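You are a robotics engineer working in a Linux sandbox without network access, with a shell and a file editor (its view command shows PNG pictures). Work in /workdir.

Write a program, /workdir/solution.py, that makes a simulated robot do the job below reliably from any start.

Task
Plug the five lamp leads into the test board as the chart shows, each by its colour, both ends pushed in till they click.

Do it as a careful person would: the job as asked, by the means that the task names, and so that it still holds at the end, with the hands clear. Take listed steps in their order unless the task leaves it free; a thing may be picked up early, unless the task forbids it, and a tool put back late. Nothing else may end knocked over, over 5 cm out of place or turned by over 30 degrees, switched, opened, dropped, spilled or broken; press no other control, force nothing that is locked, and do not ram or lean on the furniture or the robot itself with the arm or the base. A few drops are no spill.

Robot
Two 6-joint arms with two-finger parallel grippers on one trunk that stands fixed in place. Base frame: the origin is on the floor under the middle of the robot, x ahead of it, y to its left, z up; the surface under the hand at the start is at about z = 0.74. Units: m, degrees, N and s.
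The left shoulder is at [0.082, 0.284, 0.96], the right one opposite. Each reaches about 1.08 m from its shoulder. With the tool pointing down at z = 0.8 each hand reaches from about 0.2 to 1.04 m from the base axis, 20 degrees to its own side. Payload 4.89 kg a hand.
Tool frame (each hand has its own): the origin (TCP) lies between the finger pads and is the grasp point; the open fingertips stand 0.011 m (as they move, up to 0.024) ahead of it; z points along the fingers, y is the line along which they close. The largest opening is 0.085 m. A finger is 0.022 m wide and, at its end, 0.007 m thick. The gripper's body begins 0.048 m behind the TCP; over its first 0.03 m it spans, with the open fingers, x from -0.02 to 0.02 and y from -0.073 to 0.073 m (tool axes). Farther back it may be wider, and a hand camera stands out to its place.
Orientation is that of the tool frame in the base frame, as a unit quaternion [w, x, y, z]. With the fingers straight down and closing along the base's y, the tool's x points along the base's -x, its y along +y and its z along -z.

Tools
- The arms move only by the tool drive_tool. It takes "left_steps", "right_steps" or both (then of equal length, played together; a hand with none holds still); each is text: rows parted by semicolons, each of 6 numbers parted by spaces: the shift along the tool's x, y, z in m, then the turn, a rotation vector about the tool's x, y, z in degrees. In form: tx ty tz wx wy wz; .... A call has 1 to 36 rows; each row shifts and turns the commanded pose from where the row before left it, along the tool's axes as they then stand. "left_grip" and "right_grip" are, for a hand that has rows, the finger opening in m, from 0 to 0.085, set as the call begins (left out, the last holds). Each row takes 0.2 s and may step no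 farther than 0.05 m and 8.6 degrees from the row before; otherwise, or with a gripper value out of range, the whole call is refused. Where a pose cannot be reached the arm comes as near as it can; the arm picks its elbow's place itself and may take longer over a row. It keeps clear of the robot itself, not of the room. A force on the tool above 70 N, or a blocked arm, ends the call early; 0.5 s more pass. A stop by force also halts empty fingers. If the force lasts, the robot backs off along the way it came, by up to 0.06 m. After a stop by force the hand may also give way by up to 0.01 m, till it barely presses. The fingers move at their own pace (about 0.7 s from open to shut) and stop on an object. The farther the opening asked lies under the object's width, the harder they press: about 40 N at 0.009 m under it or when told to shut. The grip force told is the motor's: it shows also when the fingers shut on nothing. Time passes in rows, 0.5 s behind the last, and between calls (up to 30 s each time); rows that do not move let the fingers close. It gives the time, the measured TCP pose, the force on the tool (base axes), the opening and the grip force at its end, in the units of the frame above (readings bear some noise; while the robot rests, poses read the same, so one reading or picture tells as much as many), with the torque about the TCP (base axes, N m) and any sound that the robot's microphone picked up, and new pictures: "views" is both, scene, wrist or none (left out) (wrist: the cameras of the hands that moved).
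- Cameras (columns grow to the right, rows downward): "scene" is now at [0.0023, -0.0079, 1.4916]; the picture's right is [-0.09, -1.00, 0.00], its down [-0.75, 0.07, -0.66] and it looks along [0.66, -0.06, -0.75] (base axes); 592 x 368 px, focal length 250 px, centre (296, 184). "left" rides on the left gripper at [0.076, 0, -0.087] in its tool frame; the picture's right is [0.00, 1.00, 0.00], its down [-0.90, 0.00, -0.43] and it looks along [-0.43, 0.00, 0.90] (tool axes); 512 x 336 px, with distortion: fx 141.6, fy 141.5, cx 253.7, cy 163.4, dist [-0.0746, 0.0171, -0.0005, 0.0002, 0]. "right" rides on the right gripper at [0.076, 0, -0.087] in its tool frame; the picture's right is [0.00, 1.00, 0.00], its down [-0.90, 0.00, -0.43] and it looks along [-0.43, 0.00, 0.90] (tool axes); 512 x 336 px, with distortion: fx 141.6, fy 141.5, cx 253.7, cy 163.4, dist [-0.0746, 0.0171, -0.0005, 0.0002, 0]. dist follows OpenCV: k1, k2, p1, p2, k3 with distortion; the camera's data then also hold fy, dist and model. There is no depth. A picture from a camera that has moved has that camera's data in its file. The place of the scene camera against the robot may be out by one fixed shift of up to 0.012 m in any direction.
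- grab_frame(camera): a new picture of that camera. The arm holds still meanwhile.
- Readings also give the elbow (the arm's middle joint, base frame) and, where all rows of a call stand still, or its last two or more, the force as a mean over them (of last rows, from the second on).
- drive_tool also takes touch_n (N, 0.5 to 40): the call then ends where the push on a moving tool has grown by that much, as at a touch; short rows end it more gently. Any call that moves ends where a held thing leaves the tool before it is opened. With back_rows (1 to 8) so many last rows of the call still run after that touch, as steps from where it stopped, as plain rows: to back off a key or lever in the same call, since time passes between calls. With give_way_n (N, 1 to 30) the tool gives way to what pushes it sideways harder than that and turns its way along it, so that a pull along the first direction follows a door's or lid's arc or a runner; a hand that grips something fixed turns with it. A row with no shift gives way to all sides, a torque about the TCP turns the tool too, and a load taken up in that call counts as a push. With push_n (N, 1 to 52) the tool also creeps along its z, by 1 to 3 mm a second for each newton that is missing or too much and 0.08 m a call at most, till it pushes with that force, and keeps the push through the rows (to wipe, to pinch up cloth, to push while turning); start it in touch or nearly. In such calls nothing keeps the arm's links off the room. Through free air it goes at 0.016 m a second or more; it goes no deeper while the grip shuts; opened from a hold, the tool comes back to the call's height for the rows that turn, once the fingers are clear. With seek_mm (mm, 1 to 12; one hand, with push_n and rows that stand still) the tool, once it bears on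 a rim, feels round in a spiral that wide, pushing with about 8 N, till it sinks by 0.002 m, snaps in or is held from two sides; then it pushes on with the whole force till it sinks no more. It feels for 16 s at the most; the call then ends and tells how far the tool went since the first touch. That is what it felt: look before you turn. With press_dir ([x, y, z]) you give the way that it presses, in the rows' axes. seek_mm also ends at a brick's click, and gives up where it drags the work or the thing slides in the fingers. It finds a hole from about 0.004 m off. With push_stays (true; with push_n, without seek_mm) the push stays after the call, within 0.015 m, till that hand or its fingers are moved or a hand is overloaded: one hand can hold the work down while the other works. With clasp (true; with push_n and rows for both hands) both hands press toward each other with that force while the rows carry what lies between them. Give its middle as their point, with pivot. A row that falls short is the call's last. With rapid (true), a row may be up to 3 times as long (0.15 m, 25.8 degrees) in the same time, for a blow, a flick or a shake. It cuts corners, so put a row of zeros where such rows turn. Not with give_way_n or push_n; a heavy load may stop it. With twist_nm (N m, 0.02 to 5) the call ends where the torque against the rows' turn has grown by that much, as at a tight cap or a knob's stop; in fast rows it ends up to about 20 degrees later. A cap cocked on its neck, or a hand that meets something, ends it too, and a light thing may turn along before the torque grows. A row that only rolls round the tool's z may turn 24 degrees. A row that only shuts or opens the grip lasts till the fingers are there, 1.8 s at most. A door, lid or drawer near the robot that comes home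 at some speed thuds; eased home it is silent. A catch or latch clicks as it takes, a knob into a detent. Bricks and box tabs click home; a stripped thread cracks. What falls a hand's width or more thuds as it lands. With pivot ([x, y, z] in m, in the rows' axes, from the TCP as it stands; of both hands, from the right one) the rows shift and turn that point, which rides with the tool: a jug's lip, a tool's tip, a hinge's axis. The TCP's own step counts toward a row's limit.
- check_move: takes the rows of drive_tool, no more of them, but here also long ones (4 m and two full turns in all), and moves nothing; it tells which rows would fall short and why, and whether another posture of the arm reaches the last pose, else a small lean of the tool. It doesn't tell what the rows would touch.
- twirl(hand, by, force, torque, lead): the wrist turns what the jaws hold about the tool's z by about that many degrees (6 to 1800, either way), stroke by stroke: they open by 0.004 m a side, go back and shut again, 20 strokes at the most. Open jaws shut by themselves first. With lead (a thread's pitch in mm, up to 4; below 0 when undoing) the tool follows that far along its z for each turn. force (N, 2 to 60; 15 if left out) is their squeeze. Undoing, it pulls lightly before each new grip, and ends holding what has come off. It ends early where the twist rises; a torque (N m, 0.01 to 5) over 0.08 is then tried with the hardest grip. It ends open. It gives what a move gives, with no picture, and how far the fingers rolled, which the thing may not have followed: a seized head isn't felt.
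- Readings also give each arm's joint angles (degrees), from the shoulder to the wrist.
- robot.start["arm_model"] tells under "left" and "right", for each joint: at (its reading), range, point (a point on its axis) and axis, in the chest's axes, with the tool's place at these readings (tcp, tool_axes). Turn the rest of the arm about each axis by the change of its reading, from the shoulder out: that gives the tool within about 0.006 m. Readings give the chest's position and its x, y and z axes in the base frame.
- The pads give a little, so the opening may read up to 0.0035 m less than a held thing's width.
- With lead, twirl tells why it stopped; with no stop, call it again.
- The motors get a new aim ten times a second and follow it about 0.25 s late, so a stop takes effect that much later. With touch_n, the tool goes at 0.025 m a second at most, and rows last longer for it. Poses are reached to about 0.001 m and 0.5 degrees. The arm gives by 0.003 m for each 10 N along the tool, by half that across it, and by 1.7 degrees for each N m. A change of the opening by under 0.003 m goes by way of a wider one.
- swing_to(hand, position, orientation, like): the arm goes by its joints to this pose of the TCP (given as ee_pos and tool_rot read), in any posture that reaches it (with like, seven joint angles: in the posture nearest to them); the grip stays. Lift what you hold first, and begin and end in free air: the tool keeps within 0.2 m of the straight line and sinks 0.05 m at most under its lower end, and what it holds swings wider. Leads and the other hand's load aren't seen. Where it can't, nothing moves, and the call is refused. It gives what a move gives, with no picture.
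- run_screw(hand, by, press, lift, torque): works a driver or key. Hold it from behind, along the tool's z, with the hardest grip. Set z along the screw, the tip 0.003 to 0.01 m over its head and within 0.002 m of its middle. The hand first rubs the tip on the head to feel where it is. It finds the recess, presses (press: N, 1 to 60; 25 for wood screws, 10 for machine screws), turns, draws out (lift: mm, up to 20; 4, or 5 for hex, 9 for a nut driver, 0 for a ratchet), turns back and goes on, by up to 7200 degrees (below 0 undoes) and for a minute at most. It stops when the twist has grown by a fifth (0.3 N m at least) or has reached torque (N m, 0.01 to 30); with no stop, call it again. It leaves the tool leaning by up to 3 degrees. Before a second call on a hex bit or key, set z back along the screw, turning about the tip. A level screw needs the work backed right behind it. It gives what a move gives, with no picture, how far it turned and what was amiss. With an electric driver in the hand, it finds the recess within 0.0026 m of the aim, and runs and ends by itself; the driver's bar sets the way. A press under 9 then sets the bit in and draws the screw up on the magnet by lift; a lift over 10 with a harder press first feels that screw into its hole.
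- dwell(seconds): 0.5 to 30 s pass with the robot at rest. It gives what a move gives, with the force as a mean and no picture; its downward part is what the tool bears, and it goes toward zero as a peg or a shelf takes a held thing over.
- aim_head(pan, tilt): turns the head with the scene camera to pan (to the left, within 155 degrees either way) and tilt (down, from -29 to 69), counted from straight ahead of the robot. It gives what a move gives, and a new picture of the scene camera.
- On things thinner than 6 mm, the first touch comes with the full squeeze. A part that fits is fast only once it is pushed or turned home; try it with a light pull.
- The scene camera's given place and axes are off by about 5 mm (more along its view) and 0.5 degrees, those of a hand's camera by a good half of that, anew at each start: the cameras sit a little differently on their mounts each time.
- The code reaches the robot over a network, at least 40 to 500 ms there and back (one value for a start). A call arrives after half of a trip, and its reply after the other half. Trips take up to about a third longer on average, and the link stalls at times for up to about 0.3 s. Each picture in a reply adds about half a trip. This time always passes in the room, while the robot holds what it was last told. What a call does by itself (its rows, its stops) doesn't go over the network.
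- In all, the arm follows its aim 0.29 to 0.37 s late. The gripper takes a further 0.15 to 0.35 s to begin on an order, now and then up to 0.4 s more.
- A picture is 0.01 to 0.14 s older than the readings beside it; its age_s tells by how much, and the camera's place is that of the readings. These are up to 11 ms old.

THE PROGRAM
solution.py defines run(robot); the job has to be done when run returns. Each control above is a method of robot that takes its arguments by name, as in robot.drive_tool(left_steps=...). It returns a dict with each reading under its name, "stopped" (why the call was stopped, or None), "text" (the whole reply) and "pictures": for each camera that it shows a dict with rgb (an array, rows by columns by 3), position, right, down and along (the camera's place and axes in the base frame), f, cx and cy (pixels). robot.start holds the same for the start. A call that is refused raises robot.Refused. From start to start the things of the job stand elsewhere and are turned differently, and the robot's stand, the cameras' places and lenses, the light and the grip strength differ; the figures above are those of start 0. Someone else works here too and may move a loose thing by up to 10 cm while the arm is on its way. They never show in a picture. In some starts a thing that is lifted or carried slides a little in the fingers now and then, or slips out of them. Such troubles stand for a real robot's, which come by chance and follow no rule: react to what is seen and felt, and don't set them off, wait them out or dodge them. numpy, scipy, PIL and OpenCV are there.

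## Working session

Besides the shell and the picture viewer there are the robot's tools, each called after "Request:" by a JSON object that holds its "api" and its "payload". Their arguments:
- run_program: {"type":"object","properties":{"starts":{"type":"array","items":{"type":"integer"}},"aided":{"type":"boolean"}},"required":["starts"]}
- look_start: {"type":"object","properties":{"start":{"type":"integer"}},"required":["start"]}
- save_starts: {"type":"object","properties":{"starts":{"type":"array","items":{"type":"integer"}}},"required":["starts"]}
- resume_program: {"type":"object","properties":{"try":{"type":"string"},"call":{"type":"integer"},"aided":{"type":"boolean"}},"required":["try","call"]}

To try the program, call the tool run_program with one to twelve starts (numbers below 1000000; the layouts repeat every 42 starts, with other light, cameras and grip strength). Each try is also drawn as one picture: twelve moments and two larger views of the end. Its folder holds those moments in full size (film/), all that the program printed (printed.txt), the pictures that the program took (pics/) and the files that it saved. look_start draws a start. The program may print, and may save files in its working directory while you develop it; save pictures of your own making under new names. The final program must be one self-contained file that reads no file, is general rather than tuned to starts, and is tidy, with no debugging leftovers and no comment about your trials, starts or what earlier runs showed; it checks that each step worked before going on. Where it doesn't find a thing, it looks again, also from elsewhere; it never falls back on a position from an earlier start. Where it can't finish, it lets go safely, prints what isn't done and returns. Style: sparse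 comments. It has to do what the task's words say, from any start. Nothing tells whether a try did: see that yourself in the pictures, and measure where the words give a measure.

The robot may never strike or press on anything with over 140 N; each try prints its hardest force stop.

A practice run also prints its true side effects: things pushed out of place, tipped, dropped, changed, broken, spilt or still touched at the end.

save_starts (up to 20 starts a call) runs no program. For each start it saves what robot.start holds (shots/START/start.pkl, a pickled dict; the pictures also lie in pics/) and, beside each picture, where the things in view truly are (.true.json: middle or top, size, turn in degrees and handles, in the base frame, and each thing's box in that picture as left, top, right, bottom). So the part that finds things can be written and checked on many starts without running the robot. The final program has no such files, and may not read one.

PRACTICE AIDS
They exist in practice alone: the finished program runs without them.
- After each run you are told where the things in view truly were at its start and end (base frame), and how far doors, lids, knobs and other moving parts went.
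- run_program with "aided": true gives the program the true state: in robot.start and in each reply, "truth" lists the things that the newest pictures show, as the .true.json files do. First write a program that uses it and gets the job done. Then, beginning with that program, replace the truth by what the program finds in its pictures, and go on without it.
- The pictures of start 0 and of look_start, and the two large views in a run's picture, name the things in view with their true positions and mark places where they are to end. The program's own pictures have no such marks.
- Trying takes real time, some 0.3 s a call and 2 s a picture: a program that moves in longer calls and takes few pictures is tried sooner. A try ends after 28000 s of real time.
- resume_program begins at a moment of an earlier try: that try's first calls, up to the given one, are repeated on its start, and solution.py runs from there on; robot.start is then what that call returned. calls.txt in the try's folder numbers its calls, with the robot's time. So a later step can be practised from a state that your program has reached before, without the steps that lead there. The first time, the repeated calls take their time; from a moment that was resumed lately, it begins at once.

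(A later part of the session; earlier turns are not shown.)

```bash
cd /workdir/dev; cat parts/p0_geom.py parts/p1_robot.py parts/p4_arm.py
```

```text
"""Plugs the five lamp leads into the test board as the chart shows."""
import collections
import itertools

import cv2
import numpy as np
from scipy import ndimage as ndi
from scipy.optimize import least_squares, linear_sum_assignment
from scipy.spatial.transform import Rotation

X, Y, UP = np.eye(3)
DOWN = np.diag([-1.0, 1.0, -1.0])
HANDS = ("left", "right")
SIDE = {"left": 1.0, "right": -1.0}
COLOURS = ("red", "yellow", "green", "blue", "black")


# ---------------------------------------------------------------- geometry

def norm(v):
    return np.linalg.norm(v, axis=-1)


def unit(v):
    return v / np.maximum(norm(v), 1e-12)[..., None]


def turn(axis, degrees):
    return Rotation.from_rotvec(np.multiply.outer(np.radians(degrees), unit(np.asarray(axis, float)))).as_matrix()


def exp_rot(w):
    return Rotation.from_rotvec(w).as_matrix()


def log_rot(R):
    return Rotation.from_matrix(R).as_rotvec()


def frame(z, x):
    """Axes with the given z and with x as near as possible to the given x."""
    z = unit(np.asarray(z, float))
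    x = unit(x - z * np.sum(x * z, -1)[..., None])
    return np.stack([x, np.cross(z, x), z + 0 * x], -1)


def heading(degrees):
    a = np.radians(degrees)
    return np.stack([np.cos(a), np.sin(a), 0 * a], -1)


def azimuth(v):
    return np.degrees(np.arctan2(v[..., 1], v[..., 0]))


def wrap(degrees):
    return (degrees + 180.0) % 360.0 - 180.0


def level(v):
    return v * [1.0, 1.0, 0.0]


def grid(*axes):
    return np.stack(np.meshgrid(*axes, indexing="ij"), -1).reshape(-1, len(axes))


class Pose:
    def __init__(self, p, R):
        self.p, self.R = np.asarray(p, float), np.asarray(R, float)

    def __matmul__(self, other):
        if isinstance(other, Pose):
            return Pose(self.p + self.R @ other.p, self.R @ other.R)
        return np.asarray(other, float) @ self.R.T + self.p

    def inv(self):
        return Pose(-self.R.T @ self.p, self.R.T)

    def local(self, points):
        return (points - self.p) @ self.R

    def moved(self, shift):
        return Pose(self.p + shift, self.R)

    def nudged(self, v):
        return self @ Pose(v[:3], exp_rot(v[3:6]))

    def toward(self, other, share):
        return Pose(self.p + share * (other.p - self.p), self.R @ exp_rot(share * log_rot(self.R.T @ other.R)))

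    def gap(self, other):
        return norm(other.p - self.p), np.degrees(norm(log_rot(self.R.T @ other.R)))


def box_distance(points, half):
    d = np.abs(points) - half
    return norm(np.maximum(d, 0)) + np.minimum(d.max(-1), 0)


def climb(score, seeds, spread, rounds, climbers=16, tries=256, shrink=0.78):
    """Annealed random search from the best seeds, dropping the weaker climbers on the way: best point and score."""
    rng = np.random.default_rng(0)
    points, values = seeds, np.concatenate([score(seeds[i:i + 1000]) for i in range(0, len(seeds), 1000)])
    for i in range(rounds):
        order = np.argsort(-values)[:max(1, climbers >> max(0, i - 2))]
        steps = rng.normal(size=(len(order), max(12, tries // len(order)), len(spread)))
        steps *= rng.uniform(0.2, 1.2, steps.shape[:2] + (1,)) * (rng.random(steps.shape) < 0.7)
        steps[:, 0] = 0
        new = points[order, None] + steps * spread * shrink ** i
        scores = score(new.reshape(-1, len(spread))).reshape(len(order), -1)
        points, values = new[np.arange(len(order)), scores.argmax(1)], scores.max(1)
    return points[values.argmax()], values.max()


# ---------------------------------------------------------------- the robot's body

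FINGER_HALF = 0.011
CAMERA_AT = np.array([0.076, 0.0, -0.087])
CAMERA_TILT = 25.5


def finger_reach(gap):
    return 0.0246 - 1.85 * gap ** 2 + 0.02 * min(gap, 0.085 - gap)


def hand_boxes(gap):
    """Boxes (low corner, high corner) in the tool frame that enclose the hand."""
    g, tip = gap / 2, finger_reach(gap)
    boxes = [((-0.02, -0.036, -0.10), (0.02, 0.036, -0.049)),
             ((-0.055, -0.018, -0.12), (-0.03, 0.018, -0.082)),
             ((0.062, -0.018, -0.113), (0.093, 0.018, -0.092)),
             ((0.062, -0.018, -0.095), (0.084, 0.018, -0.081))]
    for x, y0, y1, z0, z1 in ((FINGER_HALF, g, g + 0.0075, tip - 0.038, tip),
                              (FINGER_HALF, g, g + 0.014, tip - 0.044, tip - 0.007),
                              (0.014, g - 0.001, g + 0.034, tip - 0.06, tip - 0.043),
                              (0.019, min(g, 0.012 + g / 3), 0.05 + g * 0.6, tip - 0.08, tip - 0.06),
                              (0.02, min(g, 0.012), 0.064 + g * 0.22, -0.08, tip - 0.08)):
        boxes += [((-x, y0, z0), (x, y1, z1)), ((-x, -y1, z0), (x, -y0, z1))]
    return np.array(boxes)


def box_corners(low, high):
    return grid(*zip(low, high))


class Kinematics:
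    """Closed-form inverse kinematics of one arm, with its wrist the way round it starts."""

    def __init__(self, model, chest, side):
        points, axes = np.array(model["point"]) + chest, np.array(model["axis"])
        self.side, self.base, across = side, points[0], axes[1]
        self.upper = norm(np.cross(points[3] - points[1], across))
        self.fore = norm(np.cross(points[4] - points[3], across))
        self.offset = (points[5] - points[0]) @ across
        self.link = (points[6] - points[5]) @ axes[5] * side
        self.hand = norm(np.array(model["tcp"]) + chest - points[5] - axes[5] * side * self.link)
        self.limits = np.array(model["range"])[[0, 1, 3, 4, 5, 6]]

    def solve(self, p, R):
        """Joint angles, how far they are from their limits, and balls (centres, radii) round the links."""
        z = R[..., 2]
        wrist = p - self.hand * z
        r = wrist - self.base
        swing = azimuth(r) - np.degrees(np.arcsin(np.clip(self.offset / norm(level(r)), -1, 1)))
        ahead = heading(swing)
        across = np.cross(UP, ahead)
        link = unit(np.cross(z, across))
        a, b = np.sum((r - self.link * link) * ahead, -1), (r - self.link * link)[..., 2]
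        bend = np.arccos(np.clip((a * a + b * b - self.upper ** 2 - self.fore ** 2) / (2 * self.upper * self.fore), -1, 1))
        lean = np.arctan2(a, b) - np.arctan2(self.fore * np.sin(bend), self.upper + self.fore * np.cos(bend))
        pitch = np.degrees(lean + bend - np.arctan2(np.sum(link * ahead, -1), link[..., 2])) + 90
        middle = self.limits[3].mean()
        yaw = np.degrees(np.arccos(np.clip(-self.side * np.sum(z * across, -1), -1, 1)))
        roll = self.side * np.degrees(np.arctan2(-np.sum(R[..., 1] * link, -1), -np.sum(R[..., 0] * link, -1)))
        joints = np.stack([-self.side * swing, np.degrees(lean), np.degrees(bend), wrap(pitch - middle) + middle, yaw, roll], -1)
        room = np.minimum(joints - self.limits[:, 0], self.limits[:, 1] - joints).min(-1)
        room = np.minimum(room, np.minimum(np.degrees(bend) - 14, np.minimum(yaw, 180 - yaw) - 22))
        elbow = self.base + self.upper * (np.sin(lean)[..., None] * ahead + np.cos(lean)[..., None] * UP)
        knee = wrist - self.link * link
        end = knee - self.offset * across
        balls = [(p - d * z, 0.041) for d in (0.13, 0.155, 0.18, 0.21)]
        balls += [(wrist, 0.047), (wrist - 0.022 * z, 0.044), (wrist - 0.05 * link, 0.043), (knee, 0.047),
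                  (knee - 0.022 * link, 0.044), ((knee + end) / 2, 0.043), (end, 0.047), (end - 0.02 * self.side * -across, 0.044)]
        balls += [(end + s * (elbow - end), 0.045) for s in (0.15, 0.3, 0.5, 0.75)] + [(elbow, 0.065)]
        return joints, room, np.stack([c for c, _ in balls], -2), np.array([radius for _, radius in balls])

    def forward(self, joints):
        swing, lean, bend, pitch, yaw, roll = np.radians(joints)
        ahead = heading(-self.side * np.degrees(swing))
        across = np.cross(UP, ahead)
        along = lambda angle: np.sin(angle) * ahead + np.cos(angle) * UP
        link = along(lean + bend - pitch + np.pi / 2)
        wrist = self.base + self.upper * along(lean) + self.fore * along(lean + bend) + self.offset * across + self.link * link
        z = np.sin(yaw) * np.cross(across, link) - self.side * np.cos(yaw) * across
        return Pose(wrist + self.hand * z, frame(z, self.side * np.sin(roll) * np.cross(z, link) - np.cos(roll) * link))

    def sweep(self, start, goal, straight=False):
        """Poses between two poses with all joints turning evenly, or only turned so and set on the straight line."""
        a, b = self.solve(*stack([start, goal]))[0]
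        n = int(np.ceil(max(np.abs(b - a).max() / 7.5, start.gap(goal)[0] / 0.036, start.gap(goal)[1] / 7, 1)))
        poses = [self.forward(a + (b - a) * i / n) for i in range(1, n)] + [goal]
        return [Pose(p, pose.R) for p, pose in zip(np.linspace(start.p, goal.p, n + 1)[1:], poses)] if straight else poses


def camera_pose(picture):
    axes = np.array([picture["right"], picture["down"], picture["along"]], float).T
    return Pose(picture["position"], Rotation.from_matrix(axes).as_matrix())


class View:
    """A picture with its camera."""

    def __init__(self, picture, pose, tool=None, gap=None):
        self.rgb, self.pose = np.asarray(picture["rgb"], np.float32), pose
        self.f = np.array([picture["f"], picture.get("fy", picture["f"])], float)
        self.c = np.array([picture["cx"], picture["cy"]], float) - 0.5
        self.dist = np.array(picture.get("dist", np.zeros(5)), float)
        self.tool, self.gap = tool, gap
        self.free = np.ones(self.rgb.shape[:2], np.float32)
        if tool is not None:
            self.mask_hand()

    def mask_hand(self):
        boxes = hand_boxes(self.gap)
        for low, high in [boxes[0], ((-0.04, -0.04, -0.2), (0.03, 0.04, -0.095)), *boxes[4:]]:
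            points = grid(*(np.linspace(a, b, 4) for a, b in zip(low, high)))
            hull = cv2.convexHull(np.clip(self.project(self.tool @ points), -2000, 2000).astype(np.float32))
            cv2.fillConvexPoly(self.free, np.round(hull * 8).astype(np.int32), 0.0, shift=3)

    def project(self, points, pose=None):
        q = (pose or self.pose).local(points)
        xy = q[..., :2] / np.maximum(q[..., 2:], 1e-3)
        x, y = xy[..., 0], xy[..., 1]
        r = np.minimum(x * x + y * y, 6.0)
        k1, k2, p1, p2, k3 = self.dist
        g = 1 + r * (k1 + r * (k2 + r * k3))
        bent = np.stack([x * g + 2 * p1 * x * y + p2 * (r + 2 * x * x), y * g + p1 * (r + 2 * y * y) + 2 * p2 * x * y], -1)
        return bent * self.f + self.c

    def rays(self, pixels):
        K = np.array([[self.f[0], 0, self.c[0]], [0, self.f[1], self.c[1]], [0, 0, 1]])
        xy = cv2.undistortPointsIter(np.asarray(pixels, float).reshape(-1, 1, 2), K, self.dist, None, None, (3, 30, 1e-8))[:, 0]
        return unit(np.c_[xy, np.ones(len(xy))] @ self.pose.R.T)

    def hits(self, pixels, z):
        rays = self.rays(pixels)
        return self.pose.p + rays * (z - self.pose.p[2]) / np.minimum(rays[:, 2:], -1e-3)

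    def sample(self, image, points, smooth=cv2.INTER_LINEAR):
        """The image at where a 2-D array of points in the room is seen."""
        uv = self.project(points).astype(np.float32)
        return cv2.remap(image, uv[..., 0], uv[..., 1], smooth, borderValue=0)


# ---------------------------------------------------------------- the room and the arms

class Setback(Exception):
    """A step that did not work out; looking again and choosing anew may mend it."""


class Room:
    """What the arms have to keep clear of."""

    def __init__(self):
        self.board = self.chart = self.ground = None
        self.table = TABLE_Z
        self.plugs = {}
        self.seated = set()
        self.wires = {}

    def boxes(self, skip=(), plugs=True):
        """Pose, half size and margin of each obstacle."""
        out = [(Pose([0.04, 0, 0.4], np.eye(3)), (0.14, 0.55, 0.40), 0.02), (Pose([-0.02, 0, 1.2], np.eye(3)), (0.09, 0.09, 0.4), 0.02)]
        if self.board is not None:
            out.append((self.board.moved(-UP * BOARD_HEIGHT / 2), (*BOARD_HALF, BOARD_HEIGHT / 2), 0.001))
            out.append((self.board.moved(-UP * BOARD_HEIGHT), (0.012, BOARD_HALF[1] + 0.022, 0.006), 0.001))
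            out.append((self.board @ Pose([0.58, 0, 0], np.eye(3)), (0.3, 1.0, 0.12), 0.0))
            out.append((self.board @ Pose([0.73, 0, 0], np.eye(3)), (0.3, 1.0, 1.0), 0.0))
        if self.chart is not None:
            out.append((self.chart @ Pose([CHART_SIZE[0] / 2, 0, -0.05], np.eye(3)), (*CHART_SIZE / 2, 0.05), 0.008))
        return out + [(pose.moved(-0.003 * pose.R[:, 2]), PLUG_HALF[key[1]] + [0, 0, 0.003], 0.001)
                      for key, pose in self.plugs.items() if plugs and key not in skip]

    def distance(self, points, skip=(), reach=0.1, plugs=True):
        """How far each of several clusters of points is from the obstacles, point by point; true up to reach."""
        out = points[..., 2] - self.table
        middle = points.mean(1)
        size = norm(points - middle[:, None]).max(1, initial=0)
        for pose, half, margin in self.boxes(skip, plugs):
            near = box_distance(pose.local(middle), half) < size + reach
            out[near] = np.minimum(out[near], box_distance(pose.local(points[near]), half) - margin)
        return out

    def wire_points(self, skip=()):
        return np.concatenate([np.zeros((0, 3))] + [w for colour, w in self.wires.items() if colour not in skip])


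def hand_points(gap):
    """Points on the hand's outside, each with the margin that it needs."""
    points, margins = [], []
    for k, (low, high) in enumerate(hand_boxes(gap)):
        finger = 4 <= k < 8
        counts = np.ceil((high - low) / (0.011 if finger else 0.019)).astype(int) + 1
        index = grid(*map(np.arange, counts))
        index = index[((index == 0) | (index == counts - 1)).any(1)]
        points.append(low + index / (counts - 1) * (high - low))
        margins.append(np.full(len(index), 0.0 if finger else 0.003))
    return np.concatenate(points), np.concatenate(margins)


def stack(poses):
    return np.array([pose.p for pose in poses]), np.array([pose.R for pose in poses])


def subdivide(start, poses, step, spin):
    out = []
    for pose in poses:
        distance, angle = start.gap(pose)
        n = max(1, int(np.ceil(distance / step)), int(np.ceil(angle / spin)))
        out += [start.toward(pose, (i + 1) / n) for i in range(n)]
        start = pose
    return out


LOOK_TURNS = np.array([turn(UP, yaw) @ turn(heading(way), tilt) @ DOWN for yaw in range(-150, 151, 30)
                       for way, tilt in [(0, 0)] + [(w, t) for t in (15, 30, 45) for w in range(0, 360, 45)]])
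SIGHT = turn(Y, 10 - CAMERA_TILT) @ UP


class Arm:
    def __init__(self, robot, name, room, readings):
        self.robot, self.name, self.room, self.readings = robot, name, room, readings
        self.kinematics = Kinematics(robot.start["arm_model"][name], np.array(robot.start["chest position"]), SIDE[name])
        self.aim = self.pose
        self.mount = self.pose.inv() @ camera_pose(robot.start["pictures"][name])
        self.home = Pose([0.42, 0.66 * SIDE[name], TABLE_Z + 0.36], DOWN)
        self.other = None

    def read(self, what):
        return self.readings[f"{self.name}_{what}"]

    @property
    def pose(self):
        w, x, y, z = self.read("tool_rot")
        return Pose(self.read("ee_pos"), Rotation.from_quat([x, y, z, w]).as_matrix())

    @property
    def gap(self):
        return self.read("finger_gap")

    @property
    def joints(self):
        return np.array(self.read("joint angles"))[[0, 1, 3, 4, 5, 6]]

    def check(self, p, R, gap, skip=()):
        """For many poses: the joint angles, their distance from the limits, and the clearance from the room."""
        joints, room, centres, radii = self.kinematics.solve(p, R)
        clear = np.full(len(p), -1.0)
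        ok = np.flatnonzero(room > 0)
        clear[ok] = (self.room.distance(centres[ok], skip) - radii - 0.008).min(1)
        _, _, others, sizes = self.kinematics_of_other()
        apart = norm(centres[ok][:, :, None] - others) - radii[:, None] - sizes - 0.04
        clear[ok] = np.minimum(clear[ok], apart.min((1, 2)))
        ok = np.flatnonzero(clear > -0.02)
        points, margins = hand_points(gap)
        points = points @ R[ok].transpose(0, 2, 1) + p[ok][:, None]
        clear[ok] = np.minimum(clear[ok], (self.room.distance(points, skip, 0.03) - margins).min(1))
        return joints, room, clear

    def kinematics_of_other(self):
        pose = self.other.pose
        joints, room, centres, radii = self.other.kinematics.solve(pose.p, pose.R)
        return joints, room, np.r_[centres, [pose @ [0, 0, -0.06]]], np.r_[radii, 0.1]

    def wire_distance(self, p, R, gap, wires):
        """For many poses, how far each of the wire points is from the hand."""
        local = (wires - p[:, None]) @ R
        out = np.minimum(box_distance(local - [0, 0, -0.2], (0.03, 0.03, 0.1)) - 0.01, 1.0)
        near = norm(local - [0, 0, -0.05]) < 0.16
        for low, high in hand_boxes(gap):
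            out[near] = np.minimum(out[near], box_distance(local[near] - (low + high) / 2, (high - low) / 2))
        return out

    def passable(self, start, poses, gap, margin=0.0, skip=(), wires=None):
        """Whether the straight ways through the poses can be followed; the margin is eased at both ends."""
        p, R = stack([start] + subdivide(start, poses, 0.015, 8))
        joints, room, clear = self.check(p, R, gap, skip)
        if room[1:].min() < min(2, room[0] - 0.5) or np.abs(np.diff(joints, axis=0)).max() > 35:
            return False
        gone, left = norm(p - p[0]), norm(p - p[-1])
        needed = lambda d, wanted: np.minimum(wanted, np.minimum(d[0] - 0.0005 + 0.15 * gone, max(d[-1], 0) - 0.0005 + 0.15 * left))
        if (clear < needed(clear, margin)).any():
            return False
        if wires is not None and len(wires):
            apart = self.wire_distance(p, R, gap, wires).min(1)
            return not (apart < needed(apart, 0.02) - 0.004).any()
        return True

    def climbs(self, pose, z):
        """Ways from a pose up to the height z: straight, drawing back, or righting the hand."""
        if pose.p[2] > z - 0.01:
            return [[]]
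        lift = lambda p, R: Pose([*p[:2], max(z, p[2])], R)
        along, tilt = pose.R[:, 2], np.degrees(np.arccos(np.clip(-pose.R[2, 2], -1, 1)))
        upright = turn(np.cross(along, -UP), tilt) @ pose.R
        back = pose.moved(-0.06 * along)
        return [[lift(pose.p, pose.R)], [back, lift(back.p, pose.R)], [lift(pose.p, upright)], [back, lift(back.p, upright)],
                [lift(pose.p - 0.1 * unit(level(pose.p - self.kinematics.base)), upright)]]

    def route(self, goal, gap, start=None, skip=(), floor=0.0):
        """Poses that lead to the goal through free air, crossing no lower than floor, or None."""
        start = start or self.aim
        heights = [floor] + [z for z in self.room.table + np.array([0.12, 0.2, 0.3, 0.38]) if z > floor + 0.02]
        for wires in (self.room.wire_points(), None):
            free = lambda a, poses: not poses or self.passable(a, poses, gap, 0.015, skip, wires)
            for z in heights if wires is not None else heights[::-1]:
                ups, downs = ([[pose] + way for way in self.climbs(pose, z) if free(pose, way)][:2] for pose in (start, goal))
                for up, down in itertools.product(ups, downs):
                    for across in ([down[-1]], self.kinematics.sweep(up[-1], down[-1])):
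                        if free(up[-1], across):
                            return up[1:] + across + down[-2::-1]
        return None

    def drive(self, poses, grip=None, step=0.04, spin=8.0, rest=1, **options):
        """Goes straight through the poses and returns the last reply."""
        path = subdivide(self.aim, poses, step, spin)
        path += [path[-1] if path else self.aim] * rest
        if grip is not None:
            options[self.name + "_grip"] = float(np.clip(grip, 0.0, 0.085))
        second_tries = 2
        while path:
            part, path = path[:36], path[36:]
            rows = [a.inv() @ b for a, b in zip([self.aim] + part, part)]
            options[self.name + "_steps"] = "; ".join(" ".join(f"{v:.6f}" for v in (*row.p, *np.degrees(log_rot(row.R)))) for row in rows)
            reply = self.robot.drive_tool(**options)
            self.readings.update(reply)
            self.aim = part[-1]
            distance, angle = self.aim.gap(self.pose)
            if reply["stopped"] or distance > 0.012 or angle > 4:
                self.aim = self.pose
                if reply["stopped"] or distance > 0.04 or angle > 12 or not second_tries:
                    return dict(reply, stopped=reply["stopped"] or "fell short")
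                path = subdivide(self.aim, part[-1:], step, spin) + part[-1:] + path
                second_tries -= 1
        return reply

    def call(self, rows, **options):
        """A call in which the tool finds its own way."""
        reply = self.robot.drive_tool(**{self.name + "_steps": rows}, **options)
        self.readings.update(reply)
        self.aim = self.pose
        return reply

    def go(self, poses, **options):
        stopped = self.drive(poses, **options)["stopped"]
        if stopped:
            raise Setback(f"the {self.name} arm was stopped: {stopped}")

    def approach(self, goal, offset, **options):
        """Goes to the goal by way of a nearby stop, where the arm's miss is measured and then allowed for."""
        self.go([goal.moved(offset)], step=0.015, rest=2, **options)
        miss = self.aim.p - self.pose.p
        self.go([goal.moved(miss * (norm(miss) > 0.0012))], step=0.006, rest=2, **options)

    def travel(self, goal, grip=None, **options):
        way = self.route(goal, max(self.gap, grip or 0), **options)
        if way is None:
            raise Setback(f"no free way for the {self.name} arm")
        self.go(way, grip=grip, rest=2)

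    def look(self):
        return View(self.robot.grab_frame(camera=self.name)["pictures"][self.name], self.pose @ self.mount, self.pose, self.gap)

    def viewpoints(self, target, distance):
        """Reachable poses with the target in the clear part of the picture: places, turns, lines of sight, joints."""
        sight = LOOK_TURNS @ SIGHT
        p = target - distance * sight - LOOK_TURNS @ CAMERA_AT
        joints, room, clear = self.check(p, LOOK_TURNS, 0.085)
        ok = (room > 6) & (clear > 0.015)
        ok &= self.room.distance(target - np.linspace(0.015, distance, 16)[:, None] * sight[:, None], plugs=False).min(1) > 0.002
        wires = self.room.wire_points()
        if len(wires):
            ok[ok] = self.wire_distance(p[ok], LOOK_TURNS[ok], 0.085, wires).min(1) > 0.02
        return p[ok], LOOK_TURNS[ok], sight[ok], joints[ok]

    def look_at(self, target, distance, wanted, apart=(), wide=None):
        """A picture of the target along about the wanted line, from another side than the views in apart and with wide running across it; or None."""
        for more in (0.0, 0.04, 0.09):
            p, R, sight, joints = self.viewpoints(target, distance + more)
            angle = lambda line: np.degrees(np.arccos(np.clip(sight @ unit(line), -1, 1)))
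            cost = angle(wanted) + 0.12 * np.abs(joints - self.joints).max(1) + 0.05 * np.abs(joints[:, 5])
            for view in apart:
                cost += 4 * np.maximum(38 - angle(target - view.pose.p), 0)
            if wide is not None:
                cost += 40 * norm(np.cross(R[..., 1], wide))
            for i in np.argsort(cost)[:4]:
                way = self.route(Pose(p[i], R[i]), 0.085) if cost[i] < 75 + 500 * more else None
                if way:
                    self.go(way, grip=0.085, rest=2)
                    return self.look()
        return None

    @property
    def parked(self):
        return self.aim.gap(self.home)[0] < 0.01

    def park(self, grip=None):
        if not self.parked:
            self.travel(self.home, grip)
```

```bash
cd /workdir/dev; cat parts/p5_plan.py; cat dbg.py rec.py
```

```text
# ---------------------------------------------------------------- choosing grasps and ways

CABLE = 0.25
TRAIL = 0.215
FRONT_LANE = -0.115
SLANTS = (30, 35, 40, 45, 50, 55)
STEEP_SLANTS = (45, 60, 75, 90, 105, 120, 135)


def partner(key):
    return key[0], "flat" if key[1] == "holder" else "holder"


def cable_curve(a, b, floor):
    """Points along the cable between two plugs, were it to lie undisturbed."""
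    t = np.linspace(0, 1, 26)[:, None]
    ends = [pose @ [0, 0, -BOOT] for pose in (a, b)]
    for pull in np.arange(0.02, 0.2, 0.005):
        c, d = (end - pull * pose.R[:, 2] for end, pose in zip(ends, (a, b)))
        points = (1 - t) ** 3 * ends[0] + 3 * t * (1 - t) * ((1 - t) * c + t * d) + t ** 3 * ends[1]
        if norm(np.diff(points, axis=0)).sum() > CABLE:
            break
    points[:, 2] = np.maximum(points[:, 2], floor + 0.002)
    return points


def lying(p, way, floor, dip=0.0):
    """A plug just over the table at p, with its nose toward the given azimuth and dipped."""
    z = floor + 0.0125 + 0.016 * np.sin(np.radians(dip))
    return Pose([*p[:2], z], turn(UP, way) @ turn(Y, dip) @ frame(X, UP))


class Grasp:
    """A hold on a plug's sides, with the hand slanted back over the cable; poses are the tool's in the plug's frame."""

    def __init__(self, kind, roll, slant, camera, slop, high, play):
        across = roll // 90 % 2 if kind == "flat" else 0
        self.roll, self.slant, self.camera = roll, slant, camera
        self.width = 2 * PLUG_HALF[kind][1 - across]
        self.opening = self.width + 2 * play
        s, c = np.sin(np.radians(slant)), np.cos(np.radians(slant))
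        tip = np.array([FINGER_HALF * abs(c) - PLUG_HALF[kind][across] + 0.0012 + high, 0, 0.0095 - FINGER_HALF * s])
        z = np.array([-s, 0, c])
        tool = Pose(tip - finger_reach(self.width) * z, frame(z, camera * np.array([c, 0, s])))
        self.held = Pose(np.zeros(3), turn(UP, roll)) @ tool
        self.taken = Pose(np.zeros(3), turn(UP, slop)) @ self.held
        self.cost = 0.3 * abs(slop) + 2000 * high + 1000 * (0.008 - play) + 4 * across + 7 * (camera < 0)

    def upright(self, p, z, way):
        """The hand pointing down over p, with the plug's nose toward the given azimuth."""
        return Pose([*p[:2], z], frame(-UP, self.camera * heading(way)))


def grasps(kind, slants):
    rolls, slops = ((0, 90, 180, 270), (0, -12, 12, -25, 25)) if kind == "flat" else ((0, 15, -15, *range(30, 331, 30)), (0,))
    fits = ((0.0, 0.008), (0.003, 0.008), (0.0, 0.004), (0.003, 0.004))
    return [Grasp(kind, *choice, *fit) for choice in itertools.product(rolls, slants, (1, -1), slops) for fit in fits]


GRASPS = {(kind, slants): grasps(kind, slants) for kind in PLUG_HALF for slants in (SLANTS, STEEP_SLANTS)}


def brushing(arm, p, R, gap, wires):
    """For each pose, about how many centimetres of cable the hand would push aside."""
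    if not len(wires):
        return np.zeros(len(p))
    return np.clip((0.015 - arm.wire_distance(p, R, gap, wires)) / 0.02, 0, 1.5).sum(1)


def picks(arm, key, slants, strays):
    """The grasps by which the arm can take the plug where it is: (cost, grasp, joint angles)."""
    room, out = arm.room, []
    plug, own = room.plugs[key], room.wires.get(key[0], np.zeros((0, 3)))
    wires = np.r_[room.wire_points([key[0]]), own[norm(own - plug.p) > 0.05]]
    wires = wires[wires[:, 2] > room.table + 0.012]
    usable = [g for g in GRASPS[key[1], slants] if plug.R[2] @ g.taken.R[:, 2] < -0.45]
    for opening in {g.opening for g in usable}:
        group = [g for g in usable if g.opening == opening]
        p, R = stack([plug @ g.taken for g in group])
        joints, space, clear = arm.check(p, R, opening, [key])
        ok = np.flatnonzero((space > 3) & (clear > -0.0003))
        if not len(ok):
            continue
        p, R = p[ok], R[ok]
        _, space_above, clear_above = arm.check(p + 0.045 * UP, R, opening, [key])
        jaws = box_distance((strays - p[:, None]) @ R - [0, 0, 0.005], (FINGER_HALF, opening / 2 + 0.008, 0.019))
        cost = 1.5 * brushing(arm, p, R, opening, wires) + 3 * np.sqrt((jaws < 0.0015).sum(1)) + 30 / space[ok] + 15 * np.abs(R[:, 2, 1])
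        out += [(c + group[i].cost, group[i], joints[i]) for c, i, free in zip(cost, ok, (space_above > 3) & (clear_above > 0)) if free]
    return sorted(out, key=lambda pick: pick[0])


def within_reach(arm, start, stops, end, pulls):
    """The stops leant outward and drawn in as far as the arm's reach needs, without needless rolls of the wrist."""
    kinematics, (p, R) = arm.kinematics, stack(stops)
    pull, tilt = grid(pulls, (0, 15, 30, 45)).T
    out = unit(level(p - kinematics.base))[:, None]
    p, R = p[:, None] - pull[:, None] * out, exp_rot((np.cross(out, UP) * np.radians(tilt)[:, None]).reshape(-1, 3)).reshape(len(p), -1, 3, 3) @ R[:, None]
    ends, roll = kinematics.solve(*stack([start, end]))[0][:, 5], kinematics.solve(p, R)[0][..., 5]
    allowed = np.clip(ends.mean() + wrap(roll - ends.mean()), max(ends.min() - 100, -165), min(ends.max() + 100, 165))
    R = R @ turn(UP, (kinematics.side * (roll - allowed)).ravel()).reshape(R.shape)
    best = (np.minimum(kinematics.solve(p, R)[1], 8) - 0.02 * tilt - 15 * pull).argmax(1)
    return [Pose(p[i, k], R[i, k]) for i, k in enumerate(best)]


def carry_stops(arm, key, grasp, start, end, trail):
    """Poses that take the held plug from start to over end.

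    With the other end plugged in, they keep within the cable's length of it. Otherwise they lift the whole lead,
    set the other end down toward the azimuth trail and draw the cable out from there.
    """
    room, other = arm.room, arm.room.plugs[partner(key)].p
    wires, low = room.wire_points([key[0]]), room.table
    way = azimuth(start.p - other)

    def crest(*points):
        line = np.concatenate([np.linspace(a, b, 20) for a, b in zip(points, points[1:])])
        near = norm(level(wires[:, None] - line)).min(1) < 0.05
        over_board = box_distance(room.board.local(line)[:, :2], BOARD_HALF).min() < 0.04
        return wires[near, 2].max(initial=low + over_board * BOARD_HEIGHT)

    if partner(key) in room.seated:
        swing = wrap(azimuth(end.p - other) - way)
        beyond = wrap(azimuth(grasp.camera * end.R[:, 0]) - way - swing)
        arc = [(other + r * heading(way + s * swing), way + s * (swing + beyond)) for s, r in ((0, 0.12), (0.5, 0.09), (1, 0.105))]
        z = np.clip(crest(*(p for p, _ in arc), end.p, other) + 0.085, low + 0.17, low + 0.24)
        stops, pulls = [grasp.upright(p, z, nose) for p, nose in arc], (0.0, 0.03)
    else:
        dip = np.cos(np.radians(grasp.slant))
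        aside, drop = 0.05 + 0.03 * dip, 0.295 - 0.04 * dip
        standing = (end @ grasp.held.inv()).R[2, 2] < -0.95
        landing = end.p + (TRAIL + 0.035 if standing else 0.31) * heading(trail)
        lane = [room.board @ [FRONT_LANE, np.clip(room.board.local(p)[1], -0.21, 0.21), 0] for p in (other, landing)]
        lane = lane if crest(other, *lane, landing) < crest(other, landing) - 0.03 else []
        z, over = crest(other, *lane, landing) + drop + 0.02, landing - aside * heading(trail)
        stops = [grasp.upright(other + 0.12 * heading(way), low + drop, way), grasp.upright(other + aside * heading(way), z, way),
                 *(grasp.upright(p, z, trail + 180) for p in lane), grasp.upright(over, z, trail + 180), grasp.upright(over, low + drop - 0.04, trail + 180),
                 grasp.upright(end.p + 0.03 * heading(trail), max(end.p[2], crest(end.p, over) - 0.03) + 0.06, trail + 180)]
        pulls = (0.0, 0.04, 0.08, 0.12, 0.16)
    return [start.moved(0.045 * UP), *within_reach(arm, start, stops, end, pulls), end.moved(0.04 * UP)]


def trails(room, key, socket):
    """Ways for the loose end to trail from a socket onto open table: (cost, azimuth)."""
    ways = np.arange(-180.0, 180.0, 10.0)
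    spread = socket + TRAIL * heading(ways[:, None] + [-20, -10, 0, 10, 20])
    local = room.board.local(spread)[..., :2]
    cramped = np.clip(1 - box_distance(local, BOARD_HALF) / 0.06, 0, 2) + np.clip((local[..., 0] - 0.04) / 0.05, 0, 3)
    cost = (25 * room.ground.clutter(spread) + 15 * cramped) @ np.array([0.1, 0.25, 0.3, 0.25, 0.1])
    wires = room.wire_points([key[0]])
    wires = wires[wires[:, 2] > room.board.p[2]]
    if len(wires):
        lines = socket + np.linspace(0.02, 0.2, 10)[:, None] * heading(ways)[:, None]
        cost += 20 * np.clip(1 - norm(level(lines[:, :, None] - wires)).min((1, 2)) / 0.035, 0, 1)
    return list(zip(cost, ways))


def seatings(arm, key, grasp, socket, before=None):
    """The ways in which the arm, coming from the joint angles before, can seat the plug held so: (cost, the plug's pose)."""
    room = arm.room
    seats = [Pose(socket, room.board.R @ turn(UP, yaw) @ DOWN) for yaw in range(0, 360, 15 if key[1] == "holder" else 180)]
    p, R = stack([seat @ grasp.held for seat in seats])
    joints, space, clear = arm.check(p, R, grasp.width + 0.012, [key])
    _, space_back, clear_back = arm.check(p - 0.05 * R[..., 2], R, grasp.width + 0.012, [key])
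    space = np.minimum(space, space_back)
    cost = 2 * brushing(arm, p, R, grasp.width, room.wire_points([key[0]])) + 30 / np.maximum(space, 1) + 0.4 * abs(grasp.slant - 35)
    before = joints if before is None else before[None]
    if partner(key) in room.seated:
        other, lean = room.plugs[partner(key)].p, azimuth(-R[..., 2])
        span = azimuth(socket - other)
        swing, beyond = wrap(span - azimuth(room.plugs[key].p - other)), wrap(lean - span)
        wound = 360 * np.round((SIDE[arm.name] * (joints - before)[:, 5] - swing - beyond) / 360)
        cost += 0.03 * np.abs(beyond - swing + wound) + 0.4 * np.maximum(np.abs(beyond) - 105, 0) + 0.03 * np.abs(wound)
    cost += 0.02 * np.abs(joints - before).max(1)
    return [(cost[i], seats[i]) for i in np.flatnonzero((space > 3) & (clear > 0) & (clear_back > 0))]


def resting_places(room, key):
    """Places on open table from which the plug will be easy to take: (cost, p, the nose's azimuth)."""
    plug = room.plugs[key]
    if partner(key) in room.seated:
        other = room.plugs[partner(key)].p
        swings = [(cost, way, abs(wrap(way - azimuth(plug.p - other)))) for cost, way in trails(room, key, other)]
        return [(cost + 0.03 * swing + 5 * (swing < 15), other + TRAIL * heading(way), way) for cost, way, swing in swings]
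    out = []
    for u, v, yaw in grid((-0.14, -0.1, -0.06), np.arange(-0.48, 0.49, 0.04), (-20, 0, 20)):
        line = room.board @ ([u, v, 0] + np.linspace(0, 0.3, 7)[:, None] * heading(yaw))
        beside = box_distance(room.board.local(line)[:, :2], BOARD_HALF).min()
        if beside > 0.07:
            way = azimuth(line[-1] - line[0])
            p, way = (line[0], way + 180) if key[1] == "flat" else (line[-1], way)
            out.append((25 * room.ground.clutter(line) @ [0.35, 0.15, 0.1, 0.1, 0.1, 0.1, 0.1] + 8 * norm(level(p - plug.p)) + 0.1 / beside, p, way))
    return out


class Plan:
    def __init__(self, arm, key, grasp, end, trail, legs, seat=None):
        self.arm, self.key, self.grasp, self.end, self.trail, self.legs, self.seat = arm, key, grasp, end, trail, legs, seat


def first_workable(key, options, start=None):
    """The cheapest of the options (cost, arm, grasp, end, trail, seat) for which there is a way."""
    blocked = 0
    for _, arm, grasp, end, trail, seat in sorted(options, key=lambda option: option[0])[:600]:
        stops = carry_stops(arm, key, grasp, start or arm.room.plugs[key] @ grasp.taken, end, trail)
        if arm.kinematics.solve(*stack(stops))[1].min() > 2:
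            legs = [arm.kinematics.sweep(a, b, straight=True) for a, b in zip(stops, stops[1:])]
            if arm.passable(stops[0], sum(legs, []), grasp.width, 0.008, [key, partner(key)]):
                return Plan(arm, key, grasp, end, trail, legs, seat)
            blocked += 1
        if blocked > 80:
            break
    return None


def plan_seating(arms, key, socket, strays, toll):
    room, options = arms[0].room, []
    ways = [(0.0, None)] if partner(key) in room.seated else sorted(trails(room, key, socket))[:11]
    for arm in arms:
        known = set()
        for cost, grasp, joints in picks(arm, key, SLANTS, strays):
            like = grasp.roll, grasp.slant, grasp.camera
            if like not in known and len(known) < 24:
                known.add(like)
                options += [(cost + more + extra + toll(arm, grasp), arm, grasp, seat @ grasp.held, way, seat)
                            for more, seat in sorted(seatings(arm, key, grasp, socket, joints), key=lambda s: s[0])[:4] for extra, way in ways]
    return first_workable(key, options)


def layings(arm, key, grasp, cost):
    """Options for laying the plug held so down on open table."""
    room, options = arm.room, []
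    held = Pose(np.zeros(3), turn(UP, -grasp.roll)) @ grasp.held
    places = [(more + 0.05 * dip, lying(p, way, room.table, dip) @ held, way + 180)
              for more, p, way in sorted(resting_places(room, key), key=lambda place: place[0])[:8] for dip in (0, 25, 50) if dip <= max(90 - grasp.slant, 0)]
    _, space, clear = arm.check(*stack([end for _, end, _ in places]), grasp.opening, [key, partner(key)])
    return [(cost + more, arm, grasp, end, trail, None) for (more, end, trail), s, c in zip(places, space, clear) if s > 3 and c > 0]


def plan_moving(arms, key, strays, toll):
    options = []
    for arm in arms:
        ranked = sorted(((cost + 0.1 * abs(grasp.slant - 75) + toll(arm, grasp), grasp) for cost, grasp, _ in picks(arm, key, STEEP_SLANTS, strays)),
                        key=lambda pick: pick[0])
        for cost, grasp in list({(g.slant, g.camera): (c, g) for c, g in ranked[::-1]}.values()):
            options += sorted(layings(arm, key, grasp, cost), key=lambda option: option[0])[:5]
    return first_workable(key, options)


def plan_pressing(arms, key, socket, toll):
    """A hold on a plug that already stands in its socket."""
    options = []
    for arm, slant, camera in itertools.product(arms, (35, 45), (1, -1)):
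        grasp = Grasp(key[1], 0, slant, camera, 0, 0.0, 0.006)
        options += [(cost + grasp.cost + toll(arm, grasp), Plan(arm, key, grasp, seat @ grasp.held, None, [], seat))
                    for cost, seat in seatings(arm, key, grasp, socket)]
    return min(options, key=lambda option: option[0], default=(0, None))[1]


np.set_printoptions(precision=4,suppress=True,linewidth=200)
_run=run; _J=[None]; _t0=_time.time()
def TRACE(*a):
    j=_J[0]; r=j.robot
    if a[0]=='plan':
        p=a[1]; g=p.grasp; P=j.room.plugs[p.key]; B=j.room.board
        t=r.truth.get(p.key[0]+{'holder':' holder plug','flat':' banded flat plug'}[p.key[1]])
        e=(P.local(np.array(t['centre']))-[0,0,NOSE[p.key[1]]/2])*1000 if t else np.zeros(3)
        r.tag='%s_%s'%p.key
        a=('PLAN',*p.key,'at',(P.p-B.p).round(3),plug_row(P)[3:].round(),'err',e.round(1),p.arm.name,'roll',g.roll,'slant',g.slant,'cam',g.camera,'c%.0f'%g.cost,'lean %.0f'%azimuth(-p.end.R[:,2]),'trail',p.trail,'SEAT' if p.seat else 'MOVE %s'%(p.end.p-B.p).round(2))
    a=[round(float(x),3) if isinstance(x,(float,np.floating)) else x[29:70] if isinstance(x,str) and x.startswith('stopped in') else x for x in a]
    print('[%d %.0f %.0f %.0f]'%(r._n,r._last['t'],_time.time()-_t0,_time.process_time()),*a,flush=True)
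def _wrap(name,tag):
    f=getattr(Job,name)
    def g(self,*a,**k):
        old=self.robot.tag; self.robot.tag=tag(*a) if callable(tag) else tag
        try: return f(self,*a,**k)
        finally: self.robot.tag=old
    setattr(Job,name,g)
_wrap('find_board','cal'); _wrap('scene','scene'); _wrap('read_chart','chart'); _wrap('find_leads','survey'); _wrap('inspect','inspect'); _wrap('locate',lambda k:'locate_%s_%s'%k)
_init=Job.__init__
def _i(self,robot): _init(self,robot); _J[0]=self
Job.__init__=_i
_fp=fit_plug
def fit_plug(clues,key,room,seeds,**k):
    P,s=_fp(clues,key,room,seeds,**k)
    if P is not None: open('fits.txt','a').write('%d %s %s n%d %s %s %s\n'%(_J[0].robot._n,_J[0].robot.tag,key,len(seeds),(P.p-room.board.p).round(4),plug_row(P)[3:].round(),s.round(2)))
    return P,s
_adv=Job.advance
class _Cap(BaseException): pass
def _a(self,c):
    r=self.room
    if self.robot._last['t']>1650: raise _Cap()
    pickle.dump(dict(n=self.robot._n,board=(r.board.p,r.board.R),chart=(r.chart.p,r.chart.R),table=r.table,plugs={k:(v.p,v.R) for k,v in r.plugs.items()},seated=r.seated,wires=r.wires,columns=self.columns,shift=self.scene_shift,mounts=[(a.mount.p,a.mount.R) for a in self.arms]),open('state%03d.pkl'%self.robot._n,'wb'))
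    return _adv(self,c)
Job.advance=_a
def run(robot):
    try: _run(Rec(robot))
    except _Cap: print('CAP; seated',len(_J[0].room.seated))
    print('real %.0f cpu %.0f'%(_time.time()-_t0,_time.process_time()))
import builtins as _b
def print(*a,**k):
    with open('trace.txt','a') as o: _b.print(*a,file=o)
    if not (isinstance(a[0],str) and a[0].startswith('[')): _b.print(*a)
import pickle, time as _time
class Rec:
    """dev only: logs replies"""
    def __init__(s,robot):
        s._r=robot; s.start=robot.start; s.Refused=robot.Refused; s._last=dict(robot.start); s._n=0; s.tag=''; s.truth={t['name']:t for t in robot.start.get('truth') or []}
        pickle.dump({k:v for k,v in robot.start.items() if k!='pictures'},open('start.pkl','wb'))
    def __getattr__(s,name):
        f=getattr(s._r,name)
        def call(**kw):
            r=f(**kw); s._n+=1
            s._last.update({k:v for k,v in r.items() if k!='pictures'})
            if r.get('truth'): s.truth.update({t['name']:t for t in r['truth']})
            for c,p in (r.get('pictures') or {}).items():
                pickle.dump(dict(pic=p,last=dict(s._last),truth=r.get('truth'),cam=c,tag=s.tag),open('v%03d_%s.pkl'%(s._n,c),'wb'))
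            with open('log.txt','a') as o:
                h='left' if 'left_steps' in kw else 'right' if 'right_steps' in kw else None
                o.write('%d %s %s '%(s._n,s.tag,name)+str({k:v for k,v in kw.items() if not k.endswith('steps')}))
                if h: o.write(' %s rows %d t %s %s F %s gap %s/%s J %s %s %s'%(h,kw[h+'_steps'].count(';')+1,r['t'],r[h+'_ee_pos'],r[h+'_force'],r[h+'_finger_gap'],r[h+'_grip_force'],r[h+'_joint angles'],r['stopped'] or '',r.get('heard','')))
                if 'short' in r.get('text',''): o.write(' TEXT '+r['text'][:300].replace('\n',' '))
                o.write('\n')
            return r
        return call
```

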